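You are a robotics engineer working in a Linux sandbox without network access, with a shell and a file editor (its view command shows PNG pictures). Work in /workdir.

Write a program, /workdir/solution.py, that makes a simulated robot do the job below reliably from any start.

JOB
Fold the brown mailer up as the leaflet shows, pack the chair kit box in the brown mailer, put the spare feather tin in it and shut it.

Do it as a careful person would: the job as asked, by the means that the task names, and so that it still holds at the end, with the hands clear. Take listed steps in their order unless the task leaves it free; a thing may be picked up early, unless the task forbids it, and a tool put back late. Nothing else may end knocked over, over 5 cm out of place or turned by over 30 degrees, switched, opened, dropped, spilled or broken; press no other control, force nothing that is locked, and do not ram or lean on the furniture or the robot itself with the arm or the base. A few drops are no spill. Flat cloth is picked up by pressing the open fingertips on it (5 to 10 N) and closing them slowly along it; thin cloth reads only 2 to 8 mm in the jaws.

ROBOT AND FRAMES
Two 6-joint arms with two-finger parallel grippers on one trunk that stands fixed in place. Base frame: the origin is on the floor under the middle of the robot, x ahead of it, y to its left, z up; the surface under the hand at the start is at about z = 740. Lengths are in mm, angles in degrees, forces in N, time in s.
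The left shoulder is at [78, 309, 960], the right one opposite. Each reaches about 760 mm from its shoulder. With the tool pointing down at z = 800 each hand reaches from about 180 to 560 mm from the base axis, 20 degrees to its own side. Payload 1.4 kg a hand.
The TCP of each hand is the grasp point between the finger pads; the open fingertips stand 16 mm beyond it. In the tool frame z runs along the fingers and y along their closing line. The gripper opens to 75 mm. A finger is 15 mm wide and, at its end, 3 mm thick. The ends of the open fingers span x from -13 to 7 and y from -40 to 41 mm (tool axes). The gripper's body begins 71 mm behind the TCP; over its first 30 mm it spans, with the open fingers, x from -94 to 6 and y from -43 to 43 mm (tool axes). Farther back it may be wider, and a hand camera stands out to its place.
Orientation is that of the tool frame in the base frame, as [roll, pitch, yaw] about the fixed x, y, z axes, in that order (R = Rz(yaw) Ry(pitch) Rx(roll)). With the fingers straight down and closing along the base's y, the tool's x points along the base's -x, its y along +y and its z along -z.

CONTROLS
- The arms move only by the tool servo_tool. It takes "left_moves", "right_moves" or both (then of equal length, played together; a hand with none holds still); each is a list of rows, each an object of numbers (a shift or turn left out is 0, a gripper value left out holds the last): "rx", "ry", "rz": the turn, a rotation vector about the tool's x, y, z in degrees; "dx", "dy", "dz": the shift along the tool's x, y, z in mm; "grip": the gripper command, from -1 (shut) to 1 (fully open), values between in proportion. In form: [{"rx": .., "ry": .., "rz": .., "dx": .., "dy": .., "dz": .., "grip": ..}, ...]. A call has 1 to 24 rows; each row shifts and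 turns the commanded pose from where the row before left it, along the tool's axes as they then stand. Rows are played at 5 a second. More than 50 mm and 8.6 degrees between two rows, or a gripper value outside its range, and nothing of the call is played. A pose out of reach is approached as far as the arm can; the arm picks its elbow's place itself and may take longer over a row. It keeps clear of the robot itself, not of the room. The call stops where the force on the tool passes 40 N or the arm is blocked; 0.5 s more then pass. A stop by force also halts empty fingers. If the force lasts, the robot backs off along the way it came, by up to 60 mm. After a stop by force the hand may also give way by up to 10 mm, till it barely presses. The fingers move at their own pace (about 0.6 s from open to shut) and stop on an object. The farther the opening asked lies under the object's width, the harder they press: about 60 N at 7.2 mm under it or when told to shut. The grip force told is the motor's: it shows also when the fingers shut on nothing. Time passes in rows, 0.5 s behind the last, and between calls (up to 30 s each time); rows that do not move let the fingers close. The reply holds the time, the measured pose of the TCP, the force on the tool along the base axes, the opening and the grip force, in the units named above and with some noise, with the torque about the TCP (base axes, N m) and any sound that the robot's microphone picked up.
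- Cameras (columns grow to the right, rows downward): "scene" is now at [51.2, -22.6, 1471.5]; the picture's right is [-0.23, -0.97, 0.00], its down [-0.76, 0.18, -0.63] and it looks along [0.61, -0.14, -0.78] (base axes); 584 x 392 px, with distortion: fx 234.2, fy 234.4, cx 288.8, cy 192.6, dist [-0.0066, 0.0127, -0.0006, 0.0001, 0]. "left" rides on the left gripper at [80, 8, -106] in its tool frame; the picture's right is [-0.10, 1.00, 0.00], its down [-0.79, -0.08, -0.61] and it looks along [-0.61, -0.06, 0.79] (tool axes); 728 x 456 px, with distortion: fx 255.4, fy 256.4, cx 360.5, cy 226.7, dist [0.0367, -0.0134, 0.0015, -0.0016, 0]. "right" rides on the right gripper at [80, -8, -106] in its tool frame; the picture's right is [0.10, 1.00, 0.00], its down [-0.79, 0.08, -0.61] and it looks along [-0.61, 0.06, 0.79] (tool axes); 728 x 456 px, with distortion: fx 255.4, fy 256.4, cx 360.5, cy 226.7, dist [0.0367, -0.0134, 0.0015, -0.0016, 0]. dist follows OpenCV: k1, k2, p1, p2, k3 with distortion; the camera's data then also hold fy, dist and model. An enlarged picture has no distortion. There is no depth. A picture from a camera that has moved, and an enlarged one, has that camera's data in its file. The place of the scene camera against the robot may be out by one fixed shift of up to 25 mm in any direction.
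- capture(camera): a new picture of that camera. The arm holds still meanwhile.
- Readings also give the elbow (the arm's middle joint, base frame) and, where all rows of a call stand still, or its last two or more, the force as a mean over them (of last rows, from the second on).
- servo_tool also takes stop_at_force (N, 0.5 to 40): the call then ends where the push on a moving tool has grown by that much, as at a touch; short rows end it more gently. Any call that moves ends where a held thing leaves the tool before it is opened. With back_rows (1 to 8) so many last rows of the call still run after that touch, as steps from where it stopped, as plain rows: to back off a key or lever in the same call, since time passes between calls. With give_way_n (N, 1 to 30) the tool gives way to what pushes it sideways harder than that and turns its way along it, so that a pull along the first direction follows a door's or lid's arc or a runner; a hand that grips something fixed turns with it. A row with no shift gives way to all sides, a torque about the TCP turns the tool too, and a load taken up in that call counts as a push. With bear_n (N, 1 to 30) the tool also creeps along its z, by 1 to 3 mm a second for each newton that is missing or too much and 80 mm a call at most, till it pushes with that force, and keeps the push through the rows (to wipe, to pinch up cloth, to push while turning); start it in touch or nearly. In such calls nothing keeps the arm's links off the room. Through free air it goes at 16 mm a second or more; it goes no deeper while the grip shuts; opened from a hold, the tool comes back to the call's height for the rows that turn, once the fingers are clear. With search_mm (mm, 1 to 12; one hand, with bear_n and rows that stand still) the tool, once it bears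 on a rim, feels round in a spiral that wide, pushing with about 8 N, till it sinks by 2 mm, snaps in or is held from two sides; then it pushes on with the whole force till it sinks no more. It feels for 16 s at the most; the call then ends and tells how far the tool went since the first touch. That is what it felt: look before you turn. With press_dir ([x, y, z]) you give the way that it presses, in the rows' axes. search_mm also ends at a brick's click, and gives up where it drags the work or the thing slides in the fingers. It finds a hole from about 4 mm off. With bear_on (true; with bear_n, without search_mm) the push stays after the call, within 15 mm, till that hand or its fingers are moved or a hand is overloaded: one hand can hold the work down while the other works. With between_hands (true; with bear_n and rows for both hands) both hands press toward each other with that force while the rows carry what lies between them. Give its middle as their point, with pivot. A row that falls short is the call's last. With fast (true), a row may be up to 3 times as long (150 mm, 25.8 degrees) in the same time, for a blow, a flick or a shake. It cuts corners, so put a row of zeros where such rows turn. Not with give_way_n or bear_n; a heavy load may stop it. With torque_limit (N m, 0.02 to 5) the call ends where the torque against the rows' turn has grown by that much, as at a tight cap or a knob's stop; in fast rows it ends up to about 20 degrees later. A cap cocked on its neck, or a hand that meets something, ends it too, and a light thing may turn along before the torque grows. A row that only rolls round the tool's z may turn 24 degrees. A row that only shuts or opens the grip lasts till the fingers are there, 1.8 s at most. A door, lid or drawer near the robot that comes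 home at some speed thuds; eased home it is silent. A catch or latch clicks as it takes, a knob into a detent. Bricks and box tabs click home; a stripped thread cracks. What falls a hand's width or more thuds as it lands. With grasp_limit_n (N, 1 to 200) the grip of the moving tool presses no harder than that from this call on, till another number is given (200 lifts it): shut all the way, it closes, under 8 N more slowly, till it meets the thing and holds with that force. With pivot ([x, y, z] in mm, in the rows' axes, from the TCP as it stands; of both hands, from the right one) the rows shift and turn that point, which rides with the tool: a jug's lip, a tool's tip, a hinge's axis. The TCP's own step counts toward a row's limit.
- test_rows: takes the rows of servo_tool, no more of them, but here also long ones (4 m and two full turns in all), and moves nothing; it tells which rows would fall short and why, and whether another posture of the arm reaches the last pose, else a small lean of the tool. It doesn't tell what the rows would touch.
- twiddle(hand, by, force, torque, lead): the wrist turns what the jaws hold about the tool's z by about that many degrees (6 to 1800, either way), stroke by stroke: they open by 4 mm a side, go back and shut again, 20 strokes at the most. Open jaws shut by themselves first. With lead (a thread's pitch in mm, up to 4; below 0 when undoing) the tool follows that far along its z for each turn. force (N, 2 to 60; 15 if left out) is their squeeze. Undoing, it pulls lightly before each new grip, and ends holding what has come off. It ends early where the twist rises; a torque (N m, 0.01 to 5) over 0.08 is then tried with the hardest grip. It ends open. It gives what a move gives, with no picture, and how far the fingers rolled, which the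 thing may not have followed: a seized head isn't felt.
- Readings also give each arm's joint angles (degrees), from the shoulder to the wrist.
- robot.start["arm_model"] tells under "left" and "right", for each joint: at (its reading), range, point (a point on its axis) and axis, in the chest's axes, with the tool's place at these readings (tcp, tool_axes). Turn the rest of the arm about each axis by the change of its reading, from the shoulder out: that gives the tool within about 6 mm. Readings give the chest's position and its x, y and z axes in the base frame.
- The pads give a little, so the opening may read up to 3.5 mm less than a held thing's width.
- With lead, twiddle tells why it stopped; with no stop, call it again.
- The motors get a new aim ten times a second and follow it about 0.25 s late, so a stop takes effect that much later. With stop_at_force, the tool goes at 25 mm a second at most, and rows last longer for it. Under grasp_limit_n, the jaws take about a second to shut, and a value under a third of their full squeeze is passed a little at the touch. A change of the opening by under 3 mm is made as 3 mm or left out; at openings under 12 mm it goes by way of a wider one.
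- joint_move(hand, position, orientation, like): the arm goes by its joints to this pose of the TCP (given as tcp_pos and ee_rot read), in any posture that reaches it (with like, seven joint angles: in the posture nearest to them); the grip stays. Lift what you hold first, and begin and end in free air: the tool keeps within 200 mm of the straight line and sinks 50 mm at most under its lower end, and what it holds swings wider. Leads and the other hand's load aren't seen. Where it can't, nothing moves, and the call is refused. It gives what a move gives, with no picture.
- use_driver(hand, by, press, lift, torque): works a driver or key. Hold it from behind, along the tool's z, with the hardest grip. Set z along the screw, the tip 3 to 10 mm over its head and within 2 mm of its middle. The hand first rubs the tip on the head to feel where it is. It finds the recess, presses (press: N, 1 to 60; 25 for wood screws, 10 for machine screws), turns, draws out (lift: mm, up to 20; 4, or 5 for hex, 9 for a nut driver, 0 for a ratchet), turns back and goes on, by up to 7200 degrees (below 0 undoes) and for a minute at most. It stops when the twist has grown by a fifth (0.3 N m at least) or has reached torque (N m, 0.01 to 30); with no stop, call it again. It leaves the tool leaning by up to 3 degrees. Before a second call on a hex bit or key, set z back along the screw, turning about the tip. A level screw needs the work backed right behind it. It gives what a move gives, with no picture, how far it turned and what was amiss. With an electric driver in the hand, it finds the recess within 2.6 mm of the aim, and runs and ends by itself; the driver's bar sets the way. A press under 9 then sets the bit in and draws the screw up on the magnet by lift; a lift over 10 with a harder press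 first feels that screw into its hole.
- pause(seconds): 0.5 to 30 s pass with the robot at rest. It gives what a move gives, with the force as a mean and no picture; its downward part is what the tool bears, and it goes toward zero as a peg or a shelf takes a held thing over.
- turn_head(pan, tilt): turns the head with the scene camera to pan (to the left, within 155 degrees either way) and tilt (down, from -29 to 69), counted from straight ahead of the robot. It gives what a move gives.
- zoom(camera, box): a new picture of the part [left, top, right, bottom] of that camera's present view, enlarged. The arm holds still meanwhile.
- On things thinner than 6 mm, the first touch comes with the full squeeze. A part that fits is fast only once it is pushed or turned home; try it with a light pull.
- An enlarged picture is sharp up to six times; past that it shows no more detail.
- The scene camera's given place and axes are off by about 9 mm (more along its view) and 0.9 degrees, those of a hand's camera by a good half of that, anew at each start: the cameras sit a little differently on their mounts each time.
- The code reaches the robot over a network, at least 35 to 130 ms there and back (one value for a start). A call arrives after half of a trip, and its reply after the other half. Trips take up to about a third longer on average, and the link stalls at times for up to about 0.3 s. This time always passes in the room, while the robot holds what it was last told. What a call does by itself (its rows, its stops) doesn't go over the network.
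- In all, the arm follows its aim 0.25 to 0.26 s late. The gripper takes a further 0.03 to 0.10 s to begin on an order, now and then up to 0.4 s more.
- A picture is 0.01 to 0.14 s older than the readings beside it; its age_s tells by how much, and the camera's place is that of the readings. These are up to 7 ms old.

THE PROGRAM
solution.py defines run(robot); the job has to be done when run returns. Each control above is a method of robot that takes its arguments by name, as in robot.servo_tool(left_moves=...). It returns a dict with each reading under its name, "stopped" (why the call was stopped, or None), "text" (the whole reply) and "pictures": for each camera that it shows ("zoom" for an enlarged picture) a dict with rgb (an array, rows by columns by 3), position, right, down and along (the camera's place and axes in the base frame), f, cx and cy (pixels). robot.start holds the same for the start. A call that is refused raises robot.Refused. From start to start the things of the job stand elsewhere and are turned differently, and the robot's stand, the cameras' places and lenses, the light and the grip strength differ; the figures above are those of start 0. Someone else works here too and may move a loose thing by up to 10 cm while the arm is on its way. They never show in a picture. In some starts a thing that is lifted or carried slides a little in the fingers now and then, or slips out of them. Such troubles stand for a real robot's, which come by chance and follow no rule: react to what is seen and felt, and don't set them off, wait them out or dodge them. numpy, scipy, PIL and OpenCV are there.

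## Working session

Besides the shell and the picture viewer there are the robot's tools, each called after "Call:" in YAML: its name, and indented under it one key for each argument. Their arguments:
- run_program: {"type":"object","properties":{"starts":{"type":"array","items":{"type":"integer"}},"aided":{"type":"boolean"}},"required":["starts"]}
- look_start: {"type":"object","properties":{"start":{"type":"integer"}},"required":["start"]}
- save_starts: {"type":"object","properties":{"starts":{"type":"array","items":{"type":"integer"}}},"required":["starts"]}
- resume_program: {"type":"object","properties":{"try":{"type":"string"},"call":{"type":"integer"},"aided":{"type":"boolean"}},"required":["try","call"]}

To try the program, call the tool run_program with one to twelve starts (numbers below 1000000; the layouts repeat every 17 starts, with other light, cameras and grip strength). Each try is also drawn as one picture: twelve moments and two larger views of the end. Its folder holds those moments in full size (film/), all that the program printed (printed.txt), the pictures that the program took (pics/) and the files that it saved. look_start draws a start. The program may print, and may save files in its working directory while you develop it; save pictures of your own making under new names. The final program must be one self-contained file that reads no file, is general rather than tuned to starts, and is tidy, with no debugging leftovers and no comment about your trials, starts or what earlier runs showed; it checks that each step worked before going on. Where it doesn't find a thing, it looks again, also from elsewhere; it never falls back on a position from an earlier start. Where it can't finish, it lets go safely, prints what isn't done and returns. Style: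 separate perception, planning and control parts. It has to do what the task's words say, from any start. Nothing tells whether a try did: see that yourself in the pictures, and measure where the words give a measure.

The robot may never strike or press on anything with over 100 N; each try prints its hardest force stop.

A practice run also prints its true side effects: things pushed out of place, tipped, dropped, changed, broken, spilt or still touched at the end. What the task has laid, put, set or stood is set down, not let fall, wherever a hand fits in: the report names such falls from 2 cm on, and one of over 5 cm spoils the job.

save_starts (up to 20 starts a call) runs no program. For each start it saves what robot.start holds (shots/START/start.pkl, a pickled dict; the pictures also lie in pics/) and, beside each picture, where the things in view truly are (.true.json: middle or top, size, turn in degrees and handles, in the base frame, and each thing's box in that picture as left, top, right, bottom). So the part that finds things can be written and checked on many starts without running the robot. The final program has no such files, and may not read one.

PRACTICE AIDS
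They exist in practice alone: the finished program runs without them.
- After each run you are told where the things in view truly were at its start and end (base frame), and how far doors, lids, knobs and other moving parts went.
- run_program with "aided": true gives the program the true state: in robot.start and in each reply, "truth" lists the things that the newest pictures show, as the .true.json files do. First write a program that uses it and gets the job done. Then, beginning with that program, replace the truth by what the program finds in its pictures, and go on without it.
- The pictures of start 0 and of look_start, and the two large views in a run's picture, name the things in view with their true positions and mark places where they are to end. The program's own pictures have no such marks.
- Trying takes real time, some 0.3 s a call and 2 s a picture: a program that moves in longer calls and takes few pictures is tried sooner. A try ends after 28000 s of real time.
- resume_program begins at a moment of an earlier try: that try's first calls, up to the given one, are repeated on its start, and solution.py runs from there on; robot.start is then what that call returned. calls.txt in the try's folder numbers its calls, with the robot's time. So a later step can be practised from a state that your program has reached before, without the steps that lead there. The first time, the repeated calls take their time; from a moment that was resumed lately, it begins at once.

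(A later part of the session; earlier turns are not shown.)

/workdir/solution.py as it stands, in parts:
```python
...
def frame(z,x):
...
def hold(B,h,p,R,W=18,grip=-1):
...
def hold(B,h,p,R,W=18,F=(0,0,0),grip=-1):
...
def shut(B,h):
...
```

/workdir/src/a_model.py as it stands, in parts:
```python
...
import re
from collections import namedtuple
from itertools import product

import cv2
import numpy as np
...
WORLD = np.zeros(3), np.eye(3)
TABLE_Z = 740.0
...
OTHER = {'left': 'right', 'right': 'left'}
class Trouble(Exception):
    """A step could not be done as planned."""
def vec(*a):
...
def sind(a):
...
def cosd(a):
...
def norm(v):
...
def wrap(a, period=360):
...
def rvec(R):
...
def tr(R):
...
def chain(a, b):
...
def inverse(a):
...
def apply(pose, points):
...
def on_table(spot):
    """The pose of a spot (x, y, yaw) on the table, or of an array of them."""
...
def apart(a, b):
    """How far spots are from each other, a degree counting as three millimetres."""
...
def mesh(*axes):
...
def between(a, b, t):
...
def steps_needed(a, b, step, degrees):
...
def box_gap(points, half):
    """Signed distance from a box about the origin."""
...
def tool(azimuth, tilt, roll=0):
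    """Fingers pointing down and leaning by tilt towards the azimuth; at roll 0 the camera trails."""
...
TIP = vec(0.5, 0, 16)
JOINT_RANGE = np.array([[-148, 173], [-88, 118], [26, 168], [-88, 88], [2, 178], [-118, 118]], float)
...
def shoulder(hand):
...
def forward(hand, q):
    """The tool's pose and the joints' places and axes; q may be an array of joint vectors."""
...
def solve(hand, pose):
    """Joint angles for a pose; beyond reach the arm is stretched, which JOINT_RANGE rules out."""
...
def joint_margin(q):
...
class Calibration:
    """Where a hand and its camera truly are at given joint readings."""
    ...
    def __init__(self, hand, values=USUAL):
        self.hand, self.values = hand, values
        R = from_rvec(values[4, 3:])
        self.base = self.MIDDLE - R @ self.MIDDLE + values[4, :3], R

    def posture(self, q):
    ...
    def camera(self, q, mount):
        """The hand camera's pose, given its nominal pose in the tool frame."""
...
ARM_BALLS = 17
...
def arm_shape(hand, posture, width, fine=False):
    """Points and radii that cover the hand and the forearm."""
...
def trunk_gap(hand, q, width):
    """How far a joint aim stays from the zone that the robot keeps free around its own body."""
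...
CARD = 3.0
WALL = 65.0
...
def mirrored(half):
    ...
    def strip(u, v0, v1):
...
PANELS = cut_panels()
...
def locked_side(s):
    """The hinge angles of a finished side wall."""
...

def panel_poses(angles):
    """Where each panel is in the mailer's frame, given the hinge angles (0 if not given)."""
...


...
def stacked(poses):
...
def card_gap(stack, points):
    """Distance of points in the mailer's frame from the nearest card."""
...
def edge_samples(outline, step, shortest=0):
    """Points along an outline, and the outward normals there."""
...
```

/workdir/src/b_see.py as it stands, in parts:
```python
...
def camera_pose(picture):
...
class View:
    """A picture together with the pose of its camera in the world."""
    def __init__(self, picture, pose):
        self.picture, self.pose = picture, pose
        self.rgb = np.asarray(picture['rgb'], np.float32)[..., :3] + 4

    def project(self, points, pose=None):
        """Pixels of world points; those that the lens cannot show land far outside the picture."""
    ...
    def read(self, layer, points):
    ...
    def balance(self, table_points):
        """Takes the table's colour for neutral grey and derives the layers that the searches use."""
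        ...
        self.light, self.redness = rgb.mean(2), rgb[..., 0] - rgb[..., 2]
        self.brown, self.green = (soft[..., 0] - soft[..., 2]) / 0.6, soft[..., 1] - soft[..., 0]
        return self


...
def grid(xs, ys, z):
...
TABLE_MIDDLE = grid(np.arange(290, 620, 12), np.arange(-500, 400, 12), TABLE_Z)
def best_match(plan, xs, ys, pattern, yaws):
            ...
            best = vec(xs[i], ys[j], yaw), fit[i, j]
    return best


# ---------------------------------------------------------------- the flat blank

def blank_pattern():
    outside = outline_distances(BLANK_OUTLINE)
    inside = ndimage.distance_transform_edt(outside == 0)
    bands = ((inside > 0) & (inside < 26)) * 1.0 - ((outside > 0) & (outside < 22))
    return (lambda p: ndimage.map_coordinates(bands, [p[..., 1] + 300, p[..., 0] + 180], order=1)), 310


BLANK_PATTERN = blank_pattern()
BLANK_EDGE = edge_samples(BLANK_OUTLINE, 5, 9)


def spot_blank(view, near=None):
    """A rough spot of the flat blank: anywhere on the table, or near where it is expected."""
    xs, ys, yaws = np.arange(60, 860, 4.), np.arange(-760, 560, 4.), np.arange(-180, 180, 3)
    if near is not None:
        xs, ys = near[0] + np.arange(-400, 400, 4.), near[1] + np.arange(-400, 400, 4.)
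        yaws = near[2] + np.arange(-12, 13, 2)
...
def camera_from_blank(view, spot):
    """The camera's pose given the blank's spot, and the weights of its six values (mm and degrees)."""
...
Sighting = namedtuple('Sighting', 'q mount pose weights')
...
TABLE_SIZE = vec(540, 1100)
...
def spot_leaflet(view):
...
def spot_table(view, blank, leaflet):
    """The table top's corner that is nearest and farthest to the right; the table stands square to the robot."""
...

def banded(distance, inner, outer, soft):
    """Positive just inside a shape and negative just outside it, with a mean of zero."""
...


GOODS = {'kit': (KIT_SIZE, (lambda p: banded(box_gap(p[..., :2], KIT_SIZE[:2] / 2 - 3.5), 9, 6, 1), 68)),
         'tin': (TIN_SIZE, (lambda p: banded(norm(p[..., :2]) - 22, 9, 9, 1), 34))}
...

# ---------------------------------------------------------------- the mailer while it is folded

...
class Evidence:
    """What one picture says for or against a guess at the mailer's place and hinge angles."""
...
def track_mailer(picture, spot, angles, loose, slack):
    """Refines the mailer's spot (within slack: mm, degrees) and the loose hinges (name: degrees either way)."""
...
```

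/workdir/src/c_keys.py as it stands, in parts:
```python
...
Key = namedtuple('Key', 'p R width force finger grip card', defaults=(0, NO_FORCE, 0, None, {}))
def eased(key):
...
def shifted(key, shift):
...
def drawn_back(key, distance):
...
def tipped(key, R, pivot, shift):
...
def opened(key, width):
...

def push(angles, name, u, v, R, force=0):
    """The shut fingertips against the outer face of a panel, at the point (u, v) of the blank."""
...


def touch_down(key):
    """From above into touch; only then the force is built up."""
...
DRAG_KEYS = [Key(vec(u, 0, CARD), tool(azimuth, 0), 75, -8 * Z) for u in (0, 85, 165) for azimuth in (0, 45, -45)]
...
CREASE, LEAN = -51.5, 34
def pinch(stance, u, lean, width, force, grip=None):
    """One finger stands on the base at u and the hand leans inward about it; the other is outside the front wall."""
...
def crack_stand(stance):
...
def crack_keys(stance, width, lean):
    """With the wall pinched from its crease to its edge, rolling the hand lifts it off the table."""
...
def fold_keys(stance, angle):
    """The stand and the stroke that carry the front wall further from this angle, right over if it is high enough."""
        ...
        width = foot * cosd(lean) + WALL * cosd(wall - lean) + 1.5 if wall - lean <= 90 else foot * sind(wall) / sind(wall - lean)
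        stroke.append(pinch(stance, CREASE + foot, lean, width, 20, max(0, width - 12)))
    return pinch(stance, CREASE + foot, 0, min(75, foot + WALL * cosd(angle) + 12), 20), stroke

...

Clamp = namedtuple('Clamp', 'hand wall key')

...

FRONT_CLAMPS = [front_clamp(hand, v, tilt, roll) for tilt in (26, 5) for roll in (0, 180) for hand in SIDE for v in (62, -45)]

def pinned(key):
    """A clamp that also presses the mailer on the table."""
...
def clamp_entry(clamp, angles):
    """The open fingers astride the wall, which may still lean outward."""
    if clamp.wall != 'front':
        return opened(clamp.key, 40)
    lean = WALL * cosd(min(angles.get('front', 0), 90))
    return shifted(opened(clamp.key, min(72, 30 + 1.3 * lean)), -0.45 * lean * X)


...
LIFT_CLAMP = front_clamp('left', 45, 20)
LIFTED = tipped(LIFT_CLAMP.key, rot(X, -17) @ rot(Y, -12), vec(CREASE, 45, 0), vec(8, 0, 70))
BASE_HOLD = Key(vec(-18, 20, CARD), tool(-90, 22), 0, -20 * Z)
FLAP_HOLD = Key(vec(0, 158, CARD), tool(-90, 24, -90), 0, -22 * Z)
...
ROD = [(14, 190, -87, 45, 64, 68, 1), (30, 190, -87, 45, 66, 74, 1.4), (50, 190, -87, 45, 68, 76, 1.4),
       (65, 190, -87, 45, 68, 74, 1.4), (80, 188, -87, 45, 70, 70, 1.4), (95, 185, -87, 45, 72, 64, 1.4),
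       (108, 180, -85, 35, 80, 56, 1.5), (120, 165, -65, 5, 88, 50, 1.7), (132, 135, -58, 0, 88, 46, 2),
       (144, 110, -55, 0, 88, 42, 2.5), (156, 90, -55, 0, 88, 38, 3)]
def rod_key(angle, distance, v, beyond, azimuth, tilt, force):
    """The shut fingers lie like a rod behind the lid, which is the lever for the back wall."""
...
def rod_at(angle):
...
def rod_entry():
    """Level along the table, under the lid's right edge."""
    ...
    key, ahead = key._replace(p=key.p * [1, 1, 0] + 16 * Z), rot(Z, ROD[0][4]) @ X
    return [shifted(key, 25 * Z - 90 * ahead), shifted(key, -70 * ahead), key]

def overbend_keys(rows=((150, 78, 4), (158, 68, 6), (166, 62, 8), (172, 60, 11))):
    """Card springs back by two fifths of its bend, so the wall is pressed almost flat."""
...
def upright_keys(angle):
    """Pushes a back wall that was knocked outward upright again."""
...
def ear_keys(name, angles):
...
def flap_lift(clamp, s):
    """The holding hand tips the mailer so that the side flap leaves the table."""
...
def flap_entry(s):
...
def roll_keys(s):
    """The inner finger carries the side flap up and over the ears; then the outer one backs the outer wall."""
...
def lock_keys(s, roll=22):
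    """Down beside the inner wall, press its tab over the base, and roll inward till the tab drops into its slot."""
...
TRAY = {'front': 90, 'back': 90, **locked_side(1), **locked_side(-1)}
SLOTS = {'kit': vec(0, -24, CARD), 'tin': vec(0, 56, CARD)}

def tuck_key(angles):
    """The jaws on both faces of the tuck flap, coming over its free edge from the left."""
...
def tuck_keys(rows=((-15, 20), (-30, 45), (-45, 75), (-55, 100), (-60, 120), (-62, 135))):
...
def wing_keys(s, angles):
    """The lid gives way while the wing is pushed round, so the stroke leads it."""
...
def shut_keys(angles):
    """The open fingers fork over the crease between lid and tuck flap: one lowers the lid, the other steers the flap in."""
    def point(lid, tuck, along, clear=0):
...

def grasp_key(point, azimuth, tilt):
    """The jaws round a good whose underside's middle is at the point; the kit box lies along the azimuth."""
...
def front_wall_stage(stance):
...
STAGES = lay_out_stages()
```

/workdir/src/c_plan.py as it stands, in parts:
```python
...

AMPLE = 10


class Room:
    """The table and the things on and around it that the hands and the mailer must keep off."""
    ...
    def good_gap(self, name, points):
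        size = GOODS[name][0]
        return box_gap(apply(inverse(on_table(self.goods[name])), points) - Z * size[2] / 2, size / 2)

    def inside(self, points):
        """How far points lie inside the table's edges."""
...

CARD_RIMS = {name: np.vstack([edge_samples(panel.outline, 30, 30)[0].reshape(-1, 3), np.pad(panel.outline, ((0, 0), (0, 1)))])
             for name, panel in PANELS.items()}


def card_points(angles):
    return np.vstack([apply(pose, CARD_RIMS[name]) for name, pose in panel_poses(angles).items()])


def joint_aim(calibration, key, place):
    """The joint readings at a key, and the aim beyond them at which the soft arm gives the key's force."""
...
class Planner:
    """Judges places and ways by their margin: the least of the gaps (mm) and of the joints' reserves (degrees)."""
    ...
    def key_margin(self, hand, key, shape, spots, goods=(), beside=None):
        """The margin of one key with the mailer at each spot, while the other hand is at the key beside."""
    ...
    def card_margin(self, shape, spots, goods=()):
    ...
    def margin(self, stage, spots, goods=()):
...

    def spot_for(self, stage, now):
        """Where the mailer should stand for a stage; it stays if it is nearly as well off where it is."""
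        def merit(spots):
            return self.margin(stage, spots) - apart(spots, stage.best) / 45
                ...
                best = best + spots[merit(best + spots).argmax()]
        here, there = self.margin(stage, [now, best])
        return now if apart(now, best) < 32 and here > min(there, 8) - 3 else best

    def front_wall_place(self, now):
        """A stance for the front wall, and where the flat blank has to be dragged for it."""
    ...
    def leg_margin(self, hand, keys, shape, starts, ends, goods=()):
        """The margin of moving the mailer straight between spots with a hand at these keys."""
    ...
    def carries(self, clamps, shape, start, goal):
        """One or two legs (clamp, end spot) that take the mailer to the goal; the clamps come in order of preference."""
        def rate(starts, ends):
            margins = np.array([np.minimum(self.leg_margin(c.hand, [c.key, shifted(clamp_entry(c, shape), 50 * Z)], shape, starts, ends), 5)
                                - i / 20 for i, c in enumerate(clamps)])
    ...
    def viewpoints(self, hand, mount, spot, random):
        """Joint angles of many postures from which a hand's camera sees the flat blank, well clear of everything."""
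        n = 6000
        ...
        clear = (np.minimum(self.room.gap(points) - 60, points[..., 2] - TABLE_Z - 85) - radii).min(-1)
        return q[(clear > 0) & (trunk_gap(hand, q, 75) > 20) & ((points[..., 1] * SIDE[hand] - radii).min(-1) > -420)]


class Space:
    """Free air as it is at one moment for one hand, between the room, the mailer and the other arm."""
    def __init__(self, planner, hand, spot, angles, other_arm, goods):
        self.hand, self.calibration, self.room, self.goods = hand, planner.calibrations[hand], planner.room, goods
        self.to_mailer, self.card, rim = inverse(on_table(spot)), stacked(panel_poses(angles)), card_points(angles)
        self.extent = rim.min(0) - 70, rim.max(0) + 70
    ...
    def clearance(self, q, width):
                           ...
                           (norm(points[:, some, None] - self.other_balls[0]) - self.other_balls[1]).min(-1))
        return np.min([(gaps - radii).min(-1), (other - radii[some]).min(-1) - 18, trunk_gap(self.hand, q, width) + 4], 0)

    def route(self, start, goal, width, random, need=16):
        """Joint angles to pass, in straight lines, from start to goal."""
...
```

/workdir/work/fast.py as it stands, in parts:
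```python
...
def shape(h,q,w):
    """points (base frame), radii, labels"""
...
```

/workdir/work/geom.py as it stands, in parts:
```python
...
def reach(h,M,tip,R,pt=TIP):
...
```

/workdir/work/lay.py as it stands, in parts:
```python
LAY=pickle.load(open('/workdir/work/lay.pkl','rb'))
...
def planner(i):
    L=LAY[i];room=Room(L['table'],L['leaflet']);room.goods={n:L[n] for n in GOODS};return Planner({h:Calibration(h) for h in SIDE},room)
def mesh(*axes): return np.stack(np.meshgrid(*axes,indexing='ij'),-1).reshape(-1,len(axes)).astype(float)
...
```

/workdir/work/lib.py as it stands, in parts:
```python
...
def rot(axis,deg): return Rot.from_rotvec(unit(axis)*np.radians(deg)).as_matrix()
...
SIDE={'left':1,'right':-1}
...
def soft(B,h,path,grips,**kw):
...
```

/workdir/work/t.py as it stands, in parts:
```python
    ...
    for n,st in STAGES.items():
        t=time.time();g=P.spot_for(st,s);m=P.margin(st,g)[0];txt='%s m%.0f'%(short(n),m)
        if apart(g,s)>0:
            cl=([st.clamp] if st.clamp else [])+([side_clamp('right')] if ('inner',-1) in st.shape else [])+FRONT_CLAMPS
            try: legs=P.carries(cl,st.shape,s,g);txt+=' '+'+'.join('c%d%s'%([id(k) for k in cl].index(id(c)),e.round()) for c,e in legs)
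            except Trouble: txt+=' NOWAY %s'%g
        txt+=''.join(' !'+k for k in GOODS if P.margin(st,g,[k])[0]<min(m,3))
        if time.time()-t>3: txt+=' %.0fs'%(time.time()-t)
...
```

View /workdir/work/m1.png

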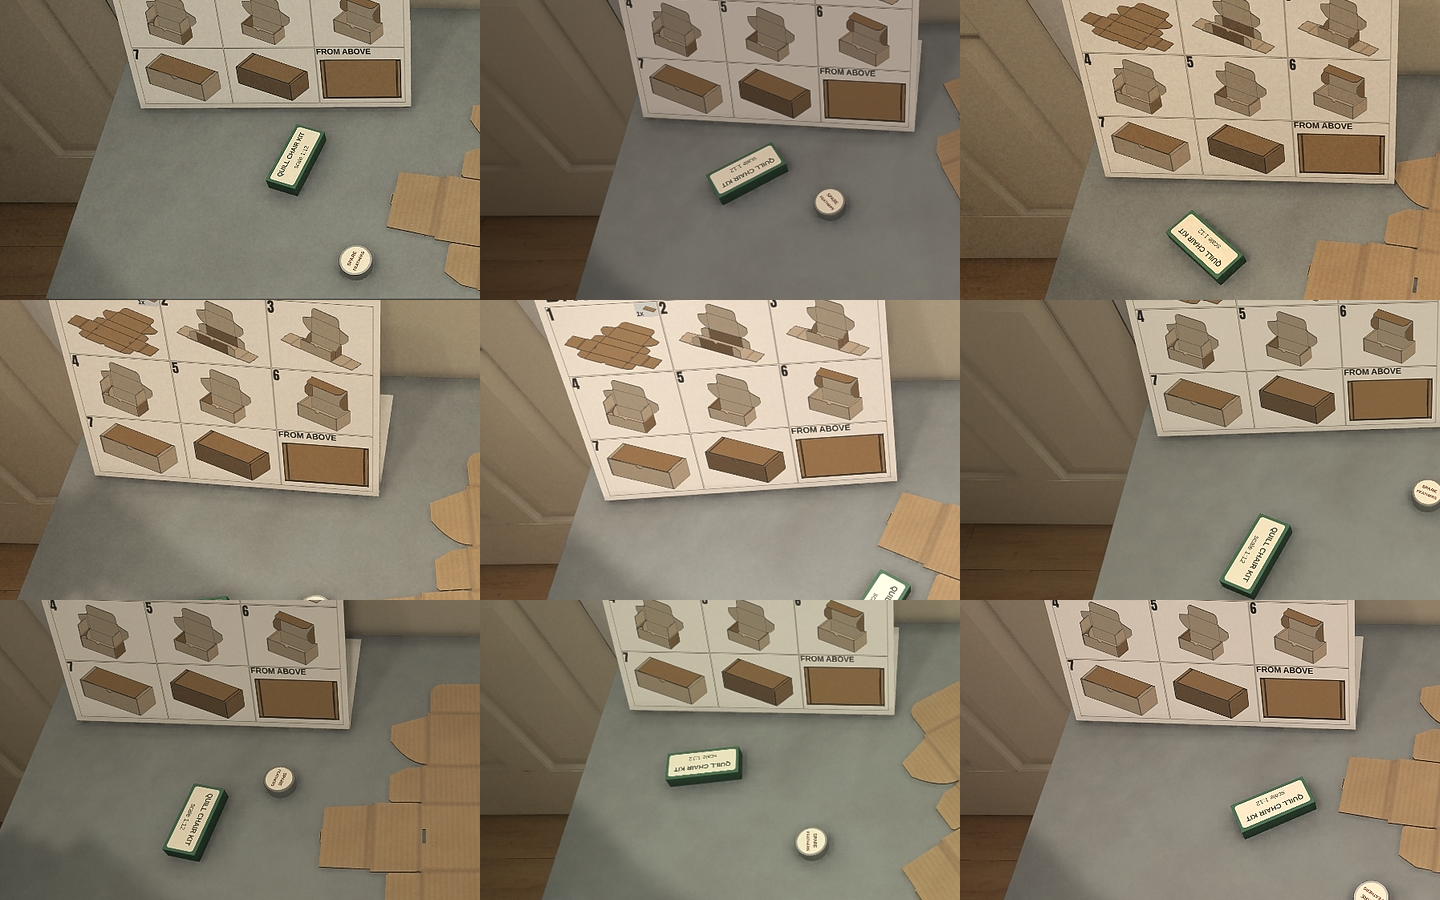

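```bash
cd /workdir; python - <<'E'
p='src/b_see.py';s=open(p).read()
i=s.index('def banded(');j=s.index('# ---------------------------------------------------------------- the mailer while it is folded')
s=s[:i]+'''SIZES = {'kit': KIT_SIZE, 'tin': TIN_SIZE}
LABELS = {'kit': edge_samples(mirrored([(-49, 19.5), (49, 19.5)]), 11),
          'tin': edge_samples([(20.5 * cosd(a), 20.5 * sind(a)) for a in range(0, 360, 18)], 11)}


def spot_good(view, name, area, floor=0.0, ignore=None):
    """The spot of the kit box or the tin within an area (two corners), by the cream label on its top, and how well it fits."""
    (points, normals), yaws = LABELS[name], np.arange(-90, 90, 5) if name == 'kit' else np.zeros(1)
    for cell, gap in ((2.5, 3.5), (0.5, 1.5)):
        n, best = int(62 / cell), (-np.inf, None)
        xs, ys = (np.arange(low - n * cell, high + n * cell, cell) for low, high in zip(*area))
        places = grid(xs, ys, TABLE_Z + floor + SIZES[name][2])
        plan = np.where(ignore(places) if ignore else False, np.nan, view.read(view.pale, places))
        windows = np.lib.stride_tricks.sliding_window_view(plan, (len(xs) - 2 * n, len(ys) - 2 * n))
        for yaw in yaws:
            inner, outer = (np.round((points + k * normals) @ rot(Z, yaw).T / cell).astype(int).T + n for k in (-gap, gap))
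            contrast = np.nan_to_num(windows[inner[0], inner[1]] - windows[outer[0], outer[1]])
            fit = np.sort(np.tanh(contrast / 0.4), 0)[:len(points) * 2 // 3].mean(0)
            i, j = np.unravel_index(fit.argmax(), fit.shape)
            if fit[i, j] > best[0]:
                best = fit[i, j], vec(xs[n + i], ys[n + j], yaw)
        fit, spot = best
        area, yaws = (spot[:2] - 5, spot[:2] + 5), spot[2] + (np.arange(-5, 6) if name == 'kit' else np.zeros(1))
    return spot, fit


'''+s[j:]
s=s.replace("self.brown, self.green = (soft[..., 0] - soft[..., 2]) / 0.6, soft[..., 1] - soft[..., 0]","self.brown, self.pale = (soft[..., 0] - soft[..., 2]) / 0.6, soft[..., 2]")
open(p,'w').write(s)
p='src/c_plan.py';s=open(p).read()
s=s.replace("size = GOODS[name][0]\n        return box_gap(apply(inverse(on_table(self.goods[name])), points) - Z * size[2] / 2, size / 2)","half = SIZES[name] / 2\n        return box_gap(apply(inverse(on_table(self.goods[name])), points) - Z * half[2], half)")
open(p,'w').write(s)
E
cat > src/b_zeyes.py <<'E'


class Eyes:
    """Takes the pictures and keeps what they tell about the room, the goods and the mailer.

    The world frame is set by the blank as the scene camera first sees it; the hands are calibrated against it.
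    """

    def __init__(self, robot, rig):
        self.robot, self.rig = robot, rig
        self.mounts = {hand: chain(inverse(rig.pose(hand)), camera_pose(robot.start['pictures'][hand])) for hand in SIDE}
        self.fix, self.wide, self.room = WORLD, None, None
        self.spot, self.angles = None, {}

    def scene_view(self, reply):
        picture, = reply['pictures'].values()
        return View(picture, chain(self.fix, camera_pose(picture))).balance(TABLE_MIDDLE)

    def overview(self):
        self.wide = self.scene_view(self.robot.capture(camera='scene'))
        return self.wide

    def close_up(self, points):
        pixels, size = self.wide.project(points.reshape(-1, 3)), vec(*self.wide.light.shape[::-1])
        half = size / 2 * np.clip((np.ptp(pixels, axis=0) / size).max() + 0.05, 0.3, 1)
        middle = np.clip((pixels.min(0) + pixels.max(0)) / 2, half, size - half)
        return self.scene_view(self.robot.zoom(camera='scene', box=np.r_[middle - half, middle + half].tolist()))

    def hand_view(self, hand):
        """A hand camera's picture, and the joint readings that go with it."""
        picture = self.robot.capture(camera=hand)['pictures'][hand]
        q = solve(hand, chain(camera_pose(picture), inverse(self.mounts[hand])))
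        return View(picture, self.rig.calibrations[hand].camera(q, self.mounts[hand])), q

    def survey(self, pan, tilt):
        """Finds the blank, corrects the scene camera's pose by it, and finds the rest of the room."""
        self.robot.turn_head(pan=pan, tilt=tilt)
        self.fix = WORLD
        spot, fit = spot_blank(self.overview())
        if fit < 0.3:
            raise Trouble('the blank was not found')
        view = self.close_up(apply(on_table(spot), card_points({})))
        seen = camera_from_blank(view, spot)[0]
        yaw = rvec(view.pose[1] @ seen[1].T)[2]
        gauge = (view.pose[0] - rot(Z, yaw) @ seen[0]) * [1, 1, 0], rot(Z, yaw)
        self.spot = vec(*chain(gauge, on_table(spot))[0][:2], spot[2] + yaw)
        self.fix = chain(chain(gauge, seen), inverse(view.pose))
        self.wide.pose = chain(self.fix, self.wide.pose)
        leaflet, fit = spot_leaflet(self.close_up(mesh([400, 700], [-100, 650], [TABLE_Z, 900])))
        if fit < 1.2:
            raise Trouble('the leaflet was not found')
        self.room = Room(spot_table(self.wide, self.spot, leaflet), leaflet)
        if self.look_at_goods(SIZES):
            raise Trouble('the kit box or the tin was not found')

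    def sighting(self, hand):
        """Where the flat blank shows a hand's camera to be."""
        view, q = self.hand_view(hand)
        found, fit = spot_blank(view.balance(TABLE_MIDDLE), self.spot)
        if fit < 0.2:
            raise Trouble('the blank is not in view')
        view.pose = chain(chain(on_table(self.spot), inverse(on_table(found))), view.pose)
        return Sighting(q, self.mounts[hand], *camera_from_blank(view, self.spot))

    def look(self, loose=None, guesses=({},)):
        """Follows the mailer and its loose hinges, beginning with each guess at what has changed."""
        arms = [self.rig.shape(hand) for hand in SIDE]
        for widely in (False, True):
            if widely:
                self.spot = track_mailer(Evidence(self.overview(), arms), self.spot, {**self.angles, **guesses[0]}, {}, (110, 20)).spot
            points = np.vstack([card_points({**self.angles, **guess}) for guess in guesses])
            picture = Evidence(self.close_up(apply(on_table(self.spot), points)), arms)
            best = max((track_mailer(picture, self.spot, {**self.angles, **guess}, loose or {}, (12, 4)) for guess in guesses),
                       key=lambda track: track.score)
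            if best.fit > 0.3:
                self.spot, self.angles = best.spot, best.angles
                return
        raise Trouble('the mailer does not look as expected')

    def look_at_goods(self, names):
        """Finds these goods on the table; gives the names of those that are not to be seen."""
        room, missing = self.room, []
        area = room.table + [0, 400], room.table + TABLE_SIZE
        view = self.close_up(mesh(*zip(*area), [TABLE_Z]))

        def behind_leaflet(points):
            x, y, _ = np.moveaxis(apply(inverse(on_table(room.leaflet)), points), -1, 0)
            return (x > 0) & (y > -220 - 0.3 * x)
        for name in names:
            spot, fit = spot_good(view, name, area, ignore=behind_leaflet)
            if fit > 0.35:
                room.goods[name] = spot
            else:
                missing.append(name)
        return missing

    def good_near(self, view, name, point, reach):
        """The spot of a good whose underside should be at that point, or None."""
        spot, fit = spot_good(view, name, (point[:2] - reach, point[:2] + reach), point[2] - TABLE_Z)
        return spot if fit > 0.35 else None
E
cd work; cat > t2.py <<'E'
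exec(open('load.py').read())
class FakeRobot:
    def __init__(s,L): s.L=L;s.n=0
    def turn_head(s,**k): pass
    def capture(s,camera): return {'pictures':{'scene':s.L[0]['pic']}}
    def zoom(s,camera,box):
        s.n+=1;return {'pictures':{'zoom':s.L[[1,2,0][s.n-1]]['pic']}}
for d in sorted(glob.glob('/workdir/runs/092_*')):
    L=pickle.load(open(d+'/log.pkl','rb'));E=Eyes.__new__(Eyes);E.robot=FakeRobot(L);t=time.time()
    T={t['name']:t for t in L[0]['truth']};m=vec(*T['brown mailer']['centre'][:2],T['brown mailer']['yaw']+90)
    try: E.survey(0,60)
    except Trouble as e: print('  ',e)
    G=chain(on_table(m),inverse(on_table(E.spot)));o='%s %.1fs d%s leaf %s table %s'%(d[-7:],time.time()-t,E.spot-m,E.room.leaflet,E.room.table)
    for k in (0,2):
        v=View(L[k]['pic'],chain(E.fix,camera_pose(L[k]['pic']))).balance(TABLE_MIDDLE)
        for n,tn in (('kit','chair kit box'),('tin','spare feather tin')):
            c=vec(*T[tn]['centre'][:2]);s,f=spot_good(v,n,(c-90,c+90));o+='\n      %s %s %.0f f%.2f'%(n,chain(G,on_table(s))[0][:2]-c,wrap(s[2]+m[2]-E.spot[2]-T[tn]['yaw'],180)*(n=='kit'),f) if (n,k)==('kit',0) else ' | %s %s %.0f f%.2f'%(n,chain(G,on_table(s))[0][:2]-c,wrap(s[2]+m[2]-E.spot[2]-T[tn]['yaw'],180)*(n=='kit'),f)
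    print(o)
E
timeout 300 python t2.py
```

```text
   the leaflet was not foundTraceback (most recent call last):
  File "/workdir/work/t2.py", line 13, in <module>
    G=chain(on_table(m),inverse(on_table(E.spot)));o='%s %.1fs d%s leaf %s table %s'%(d[-7:],time.time()-t,E.spot-m,E.room.leaflet,E.room.table)
                                                                                                                    ^^^^^^
AttributeError: 'Eyes' object has no attribute 'room'. Did you mean: 'robot'?
```

```bash
cd /workdir/work; cat > t3.py <<'E'
exec(open('load.py').read());exec(open('lay.py').read())
for d in sorted(glob.glob('/workdir/runs/092_*')):
    L=pickle.load(open(d+'/log.pkl','rb'));i=int(d[-2:])%17
    o=''
    for k in (0,2):
        v=View(L[k]['pic'],camera_pose(L[k]['pic'])).balance(TABLE_MIDDLE);s,f=spot_leaflet(v);o+=' %s %.2f'%(s,f)
    print(i,LAY[i]['leaflet'],o)
E
timeout 300 python t3.py
```

```text
0 [616. 230.   2.]  [614. 248.   0.] 1.60 [482.  98.   0.] 0.54
1 [580. 204.  -4.]  [580. 212.  -4.] 1.59 [472. 168.  -3.] 0.64
2 [488. 194.  -1.]  [482. 212.  -2.] 1.60 [482. 212.  -2.] 1.64
3 [474. 284.  -2.]  [470. 288.  -6.] 1.59 [470. 286.  -5.] 1.62
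4 [488. 238.   5.]  [462. 234.   4.] 1.57 [464. 234.   5.] 1.61
6 [590. 148.   4.]  [564. 144.   4.] 1.57 [462. 108.   3.] 0.77
7 [594. 330.   0.]  [580. 340.  -2.] 1.60 [466. 188.  -5.] 0.79
8 [600. 234.  -1.]  [602. 240.  -2.] 1.57 [488.  98.  -2.] 0.69
9 [576. 262.   0.]  [578. 276.  -1.] 1.58 [466. 120.  -2.] 0.77
```

```bash
cd /workdir/work; sed -i 's/leaflet, fit = spot_leaflet(self.close_up(mesh(\[400, 700\], \[-100, 650\], \[TABLE_Z, 900\])))/leaflet, fit = spot_leaflet(self.wide)/' ../src/b_zeyes.py; sed -i 's/\[\[1,2,0\]\[s.n-1\]\]/[[1,0][s.n-1]]/' t2.py; timeout 300 python t2.py
```

```text
start17 2.5s d[10.   3.8  0.2] leaf [626. 236.   2.] table [ 315. -600.]
      kit [-2.6 -0.6] -0 f0.69 | tin [-0.5 -1.5] 0 f0.59 | kit [-2.1 -1.1] -0 f0.93 | tin [-1. -2.] 0 f0.83
start18 2.3s d[6.1 3.1 0.4] leaf [580. 208.  -3.] table [ 260. -655.]
      kit [ 1.2 -1.8] 1 f0.58 | tin [ 0.3 -1.4] -0 f0.56 | kit [ 1.2 -1.8] 1 f0.90 | tin [ 0.3 -1.9] -0 f0.85
start19 2.7s d[16.9  8.3  0.7] leaf [500. 204.   0.] table [ 180. -645.]
      kit [ 0.3 -1.1] -1 f0.78 | tin [ 1.2 -0.4] -0 f0.65 | kit [ 0.8 -2.1] 0 f0.93 | tin [ 1.7 -1.4] -0 f0.31
start20 2.7s d[ 7.6 -0.8 -1.1] leaf [490. 280.  -3.] table [ 160. -560.]
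      kit [ 0.2 -2.3] 0 f0.81 | tin [ 0.7 -0.5] -0 f0.61 | kit [ 0.7 -2.3] 0 f0.91 | tin [ 0.7 -1.5] -0 f0.84
start21 2.5s d[-2.5  4.7  0.5] leaf [480. 244.   5.] table [ 155. -600.]
      kit [ 0.3 -0.7] -2 f0.64 | tin [ 1.1 -1.3] 0 f0.55 | kit [ 0.8 -0.7] -1 f0.88 | tin [ 2.6 -1.9] 0 f0.35
start23 1.7s d[-28.9 -12.6  -0.4] leaf [564. 134.   4.] table [ 225. -715.]
      kit [-0.5 -1.3] 0 f0.71 | tin [ 0.  -0.2] -0 f0.56 | kit [ 1.  -1.8] -1 f0.91 | tin [-1.  -1.2] -0 f0.84
start24 2.3s d[-6.   6.5 -0.7] leaf [592. 334.   0.] table [ 245. -500.]
      kit [-4.4 -1.4] 1 f0.74 | tin [-3.2  0.5] 0 f0.62 | kit [-3.4 -1.3] 1 f0.91 | tin [-3.7 -0.6] 0 f0.83
start25 2.0s d[19.  16.1  0.5] leaf [616. 252.  -1.] table [ 270. -585.]
      kit [ 4.1 -0.2] -0 f0.59 | tin [ 2.7 -0.7] -0 f0.55 | kit [ 4.6 -0.7] -0 f0.91 | tin [ 1.7 -1.2] -0 f0.83
start26 2.4s d[-8.8  3.2 -0.6] leaf [572. 266.  -1.] table [ 245. -600.]
      kit [-2.8 -0.8] 1 f0.59 | tin [ 0.2 -1.7] -0 f0.53 | kit [-2.3 -1.8] 1 f0.91 | tin [-0.8 -2.7] -0 f0.81
```

```bash
cd /workdir; python - <<'E'
def sub(p,*pairs):
    s=open(p).read()
    for a,b in pairs:
        assert a in s,(p,a)
        s=s.replace(a,b)
    open(p,'w').write(s)
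sub('src/b_see.py',
("        self.rgb = np.asarray(picture['rgb'], np.float32)[..., :3] + 4\n","        self.rgb = np.asarray(picture['rgb'], np.float32)[..., :3] + 4\n        self.pale = np.log(cv2.GaussianBlur(self.rgb[..., 2], (0, 0), 0.7))\n"),
("self.brown, self.pale = (soft[..., 0] - soft[..., 2]) / 0.6, soft[..., 2]","self.brown = (soft[..., 0] - soft[..., 2]) / 0.6"))
rims='''CARD_RIMS = {name: np.vstack([edge_samples(panel.outline, 30, 30)[0].reshape(-1, 3), np.pad(panel.outline, ((0, 0), (0, 1)))])
             for name, panel in PANELS.items()}


def card_points(angles):
    return np.vstack([apply(pose, CARD_RIMS[name]) for name, pose in panel_poses(angles).items()])
'''
sub('src/c_plan.py',(rims+'\n\n',''))
open('src/a_model.py','a').write('\n\n'+rims)
s=open('src/c_keys.py').read()
i=s.index("Clamp = namedtuple");j=s.index("FRONT_CLAMPS =")
s=s[:i]+'''class Clamp(namedtuple('Clamp', 'hand wall along tilt roll')):
    """A grip on the front wall, or on the finished side wall that is on the hand's own side."""

    @property
    def key(self):
        s = SIDE[self.hand]
        if self.wall == 'front':
            return Key(vec(CREASE, s * self.along, 32), tool(-90 * s, self.tilt, self.roll), CARD, grip=0)
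        return Key(vec(self.along, 100 * s, 32), tool(0, self.tilt), 9, grip=0)


def front_clamp(hand, along=62, tilt=26, roll=0):
    return Clamp(hand, 'front', along, tilt, roll)


def side_clamp(hand, tilt=20):
    return Clamp(hand, 'side', -6, tilt, 0)


'''+s[j:]
open('src/c_keys.py','w').write(s)
sub('src/c_keys.py',
('''    """The open fingers astride the wall, which may still lean outward."""
    if clamp.wall != 'front':
        return opened(clamp.key, 40)
    lean = WALL * cosd(min(angles.get('front', 0), 90))
    return shifted(opened(clamp.key, min(72, 30 + 1.3 * lean)), -0.45 * lean * X)
''','''    """The open fingers over the wall, which may still lean outward, and astride it."""
    if clamp.wall == 'side':
        return drawn_back(opened(clamp.key, 40), 65), opened(clamp.key, 40)
    lean = WALL * cosd(min(angles.get('front', 0), 90))
    astride = shifted(opened(clamp.key, min(72, 30 + 1.3 * lean)), -0.45 * lean * X)
    return shifted(astride, 55 * Z), astride
'''),
('''def push(angles''','''def placed(key, spot):
    """A key of the mailer's frame in the world."""
    place = on_table(spot)
    return Key(*chain(place, key[:2]), key.width, place[1] @ key.force, key.finger, key.grip, key.card)


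def asked_opening(key):
    return key.width if key.grip is None else key.grip


def spread(keys, step, degrees):
    """The keys with as many between them as it takes to keep each step, and each change of the opening, small."""
    out = keys[:1]
    for a, b in zip(keys, keys[1:]):
        n = max(steps_needed(a, b, step, degrees), int(abs(asked_opening(b) - asked_opening(a)) / 4))
        for t in np.arange(1, n + 1) / n:
            width, force, grip = (x + (y - x) * t for x, y in ((a.width, b.width), (a.force, b.force), (asked_opening(a), asked_opening(b))))
            out.append(Key(*between(a, b, t), width, force, b.finger, grip))
    return out


def push(angles'''),
("        stroke.append(pinch(stance, CREASE + foot, lean, width, 20, max(0, width - 12)))","        stroke.append(pinch(stance, CREASE + foot, lean, width, 20, max(0, width - 12))._replace(card={'front': wall}))"),
("vec(CREASE, 45, 0), vec(8, 0, 70))","vec(CREASE, 45, 0), vec(-3, 0, 70))"),
("    return [shifted(key, 25 * Z - 90 * ahead), shifted(key, -70 * ahead), key]","    return [shifted(key, 30 * Z - 125 * ahead), shifted(key, -70 * ahead), key]"),
("SLOTS = {'kit': vec(0, -24, CARD), 'tin': vec(0, 56, CARD)}","SLOTS = {'kit': vec(0, -26, CARD), 'tin': vec(0, 57, CARD)}"),
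('''def grasp_key(point''','''def packing_way(slot):
    """Low beside the left wall, over it, and down."""
    return np.array([(-10, 205, 35), (-10, 185, 92), slot + 89 * Z, slot - 2 * Z])


def grasp_key(point'''),
)
sub('src/c_plan.py',
("def joint_aim(calibration, key, place):","def joint_aim(calibration, key, place=WORLD):"),
("[c.key, shifted(clamp_entry(c, shape), 50 * Z)]","[c.key, clamp_entry(c, shape)[0]]"),
('''    def spot_for(self, stage, now):
        """Where the mailer should stand for a stage; it stays if it is nearly as well off where it is."""
''','''    def best_spot(self, stage):
'''),
('''        here, there = self.margin(stage, [now, best])
        return now if apart(now, best) < 32 and here > min(there, 8) - 3 else best
''','''        return best

    def will_do(self, stage, now, best, lenience):
        """Whether the mailer is nearly as well off where it is as at the best spot."""
        here, there = self.margin(stage, [now, best])
        return apart(now, stage.best) < apart(best, stage.best) + 28 + 6 * lenience and here > min(there, 8) - 3 - 2 * lenience

    def in_the_way(self, margin):
        """The goods that spoil a margin, which is given as a function of the goods that count."""
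        return [name for name in self.room.goods if margin([name])[0] < min(margin([])[0], 3)]

    def parking_places(self, name):
        """Free places for a good at the left end of the table, where no stage needs the room."""
        points = mesh(range(230, 480, 35), range(305, 480, 35), [TABLE_Z])
        others = [other for other in self.room.goods if other != name]
        return points[(self.room.inside(points) > 60) & (self.room.gap(points + 10 * Z, others) > 85)]

    def drag(self, shape, start, end):
        """The hand and the key that can best slide the flat blank between two spots."""
        return max(product(SIDE, DRAG_KEYS), key=lambda way: self.leg_margin(way[0], [way[1]], shape, start, end)[0])
'''),
('''        """Joint angles of many postures from which a hand's camera sees the flat blank, well clear of everything."""''',
 '''        """Widely differing joint angles from which a hand's camera sees the flat blank, in an order with short ways."""'''),
('''        return q[(clear > 0) & (trunk_gap(hand, q, 75) > 20) & ((points[..., 1] * SIDE[hand] - radii).min(-1) > -420)]
''','''        q = q[(clear > 0) & (trunk_gap(hand, q, 75) > 20) & ((points[..., 1] * SIDE[hand] - radii).min(-1) > -420)]
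        if len(q) < 2 * SIGHTINGS:
            raise Trouble(f'the {hand} hand cannot look at the blank')
        chosen = [PARKED[hand]]
        for _ in range(SIGHTINGS + 6):
            chosen.append(q[norm((q[:, None] - chosen) * [1.5, 1.5, 1.5, 1, 1, 0.6]).min(1).argmax()])
        for i in range(1, SIGHTINGS):
            chosen[i:SIGHTINGS + 1] = sorted(chosen[i:SIGHTINGS + 1], key=lambda q: np.abs(q - chosen[i - 1]).max())
        return chosen[1:]
'''),
("AMPLE = 10\n","AMPLE = 10\nSIGHTINGS = 12\nPARKED = {hand: solve(hand, (vec(215, 520 * s, 1000), tool(55 * s, 0))) for hand, s in SIDE.items()}\n"),
("        self.to_mailer, self.card, rim =","        self.doubt = 0 if self.calibration.fitted else 35\n        self.to_mailer, self.card, rim ="),
("return np.min([(gaps - radii).min(-1), (other","return np.min([(gaps - radii).min(-1) - self.doubt, (other"),
)
sub('src/a_model.py',("        self.hand, self.values = hand, values\n","        self.hand, self.values, self.fitted = hand, values, values is not self.USUAL\n"))
E
cat > src/d_move.py <<'E'


# ======================================================================================
# Control
# ======================================================================================

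Aim = namedtuple('Aim', 'p R opening')


def row_between(a, b):
    values = np.r_[a.R.T @ (b.p - a.p), rvec(a.R.T @ b.R), np.clip(b.opening / 37.5 - 1, -1, 1)]
    return dict(zip(('dx', 'dy', 'dz', 'rx', 'ry', 'rz', 'grip'), values.tolist()))


def straight(a, b, step, degrees):
    n = steps_needed(a, b, step, degrees)
    return [Aim(*between(a, b, k / n), a.opening + (b.opening - a.opening) * k / n) for k in range(1, n + 1)]


class Rig:
    """Turns keys into rows. Rows are relative, so it keeps what each hand was last told."""

    def __init__(self, robot):
        self.robot, self.reading, self.clicks = robot, robot.start, 0
        self.calibrations = {hand: Calibration(hand) for hand in SIDE}
        self.aims = {hand: Aim(*self.pose(hand), self.width(hand)) for hand in SIDE}

    def pose(self, hand):
        return vec(*self.reading[hand + '_tcp_pos']), Rotation.from_euler('xyz', self.reading[hand + '_ee_rot'], degrees=True).as_matrix()

    def width(self, hand):
        return self.reading[hand + '_width']

    def shape(self, hand):
        return arm_shape(hand, self.calibrations[hand].posture(solve(hand, self.pose(hand))), self.width(hand), True)

    def note(self, reply):
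        self.reading = reply
        self.clicks += bool(re.search(r'heard.*click', reply['text']))
        return reply['text']

    def pause(self, seconds):
        self.note(self.robot.pause(seconds=seconds))

    def play(self, hand, aims, pinching=False, **options):
        """Plays the aims; card that slips out of a mere pinch is no reason to give up."""
        slips = 0
        while aims:
            batch, aims = aims[:24], aims[24:]
            rows = [row_between(a, b) for a, b in zip([self.aims[hand]] + batch, batch)]
            text = self.note(self.robot.servo_tool(**{hand + '_moves': rows}, **options))
            self.aims[hand] = batch[-1]
            if self.reading['stopped']:
                holding, row = self.aims[OTHER[hand]], re.search(r'stopped in row (\d+)', text)
                self.aims = {h: Aim(*self.pose(h), min(self.aims[h].opening, self.width(h)) if h == hand else holding.opening) for h in SIDE}
                if not (pinching and row and 'left the tool' in text and slips < 4):
                    raise Trouble(f'the {hand} hand was stopped: {self.reading["stopped"]}')
                self.play(OTHER[hand], straight(self.aims[OTHER[hand]], holding, 10, 5))
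                slips, rest = slips + 1, batch[int(row.group(1)) - 1:] + aims
                aims = straight(self.aims[hand]._replace(opening=rest[0].opening), rest[0], 9, 5) + rest[1:]
            elif 'out of reach' in text:
                self.aims[hand] = Aim(*self.pose(hand), batch[-1].opening)
                raise Trouble(f'the {hand} hand fell short')

    def move(self, hand, keys, step=12, degrees=5, **options):
        """Through keys that are given in the world."""
        aims = [self.aims[hand]]
        for key in spread(list(keys), step, degrees):
            aim = Aim(*forward(hand, joint_aim(self.calibrations[hand], key)[1])[:2], asked_opening(key))
            aims += straight(aims[-1], aim, 1.4 * step, 1.4 * degrees)
        self.play(hand, aims[1:], **options)

    def grip(self, hand, opening, rows, **options):
        self.play(hand, [self.aims[hand]._replace(opening=opening)] * rows, **options)
        return self.width(hand)

    def travel(self, hand, route, opening):
        """Along straight lines in joint space, through free air, where the hand has to end up as it is told."""
        for goal in route:
            start = solve(hand, self.aims[hand][:2])
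            p, R = forward(hand, np.linspace(start, goal, 51))[:2]
            pace = max(norm(np.diff(p, axis=0)).max() / 46, norm(rvec(tr(R[:-1]) @ R[1:])).max() / 8.2)
            p, R = forward(hand, np.linspace(start, goal, int(50 * pace) + 2)[1:])[:2]
            self.play(hand, [Aim(*pose, opening) for pose in zip(p, R)])
        aim = self.aims[hand]
        if steps_needed(self.pose(hand), aim, 8, 2.5) > 1:
            self.aims[hand] = Aim(*self.pose(hand), opening)
            self.play(hand, straight(self.aims[hand], aim, 20, 5))

    def stow(self, hand):
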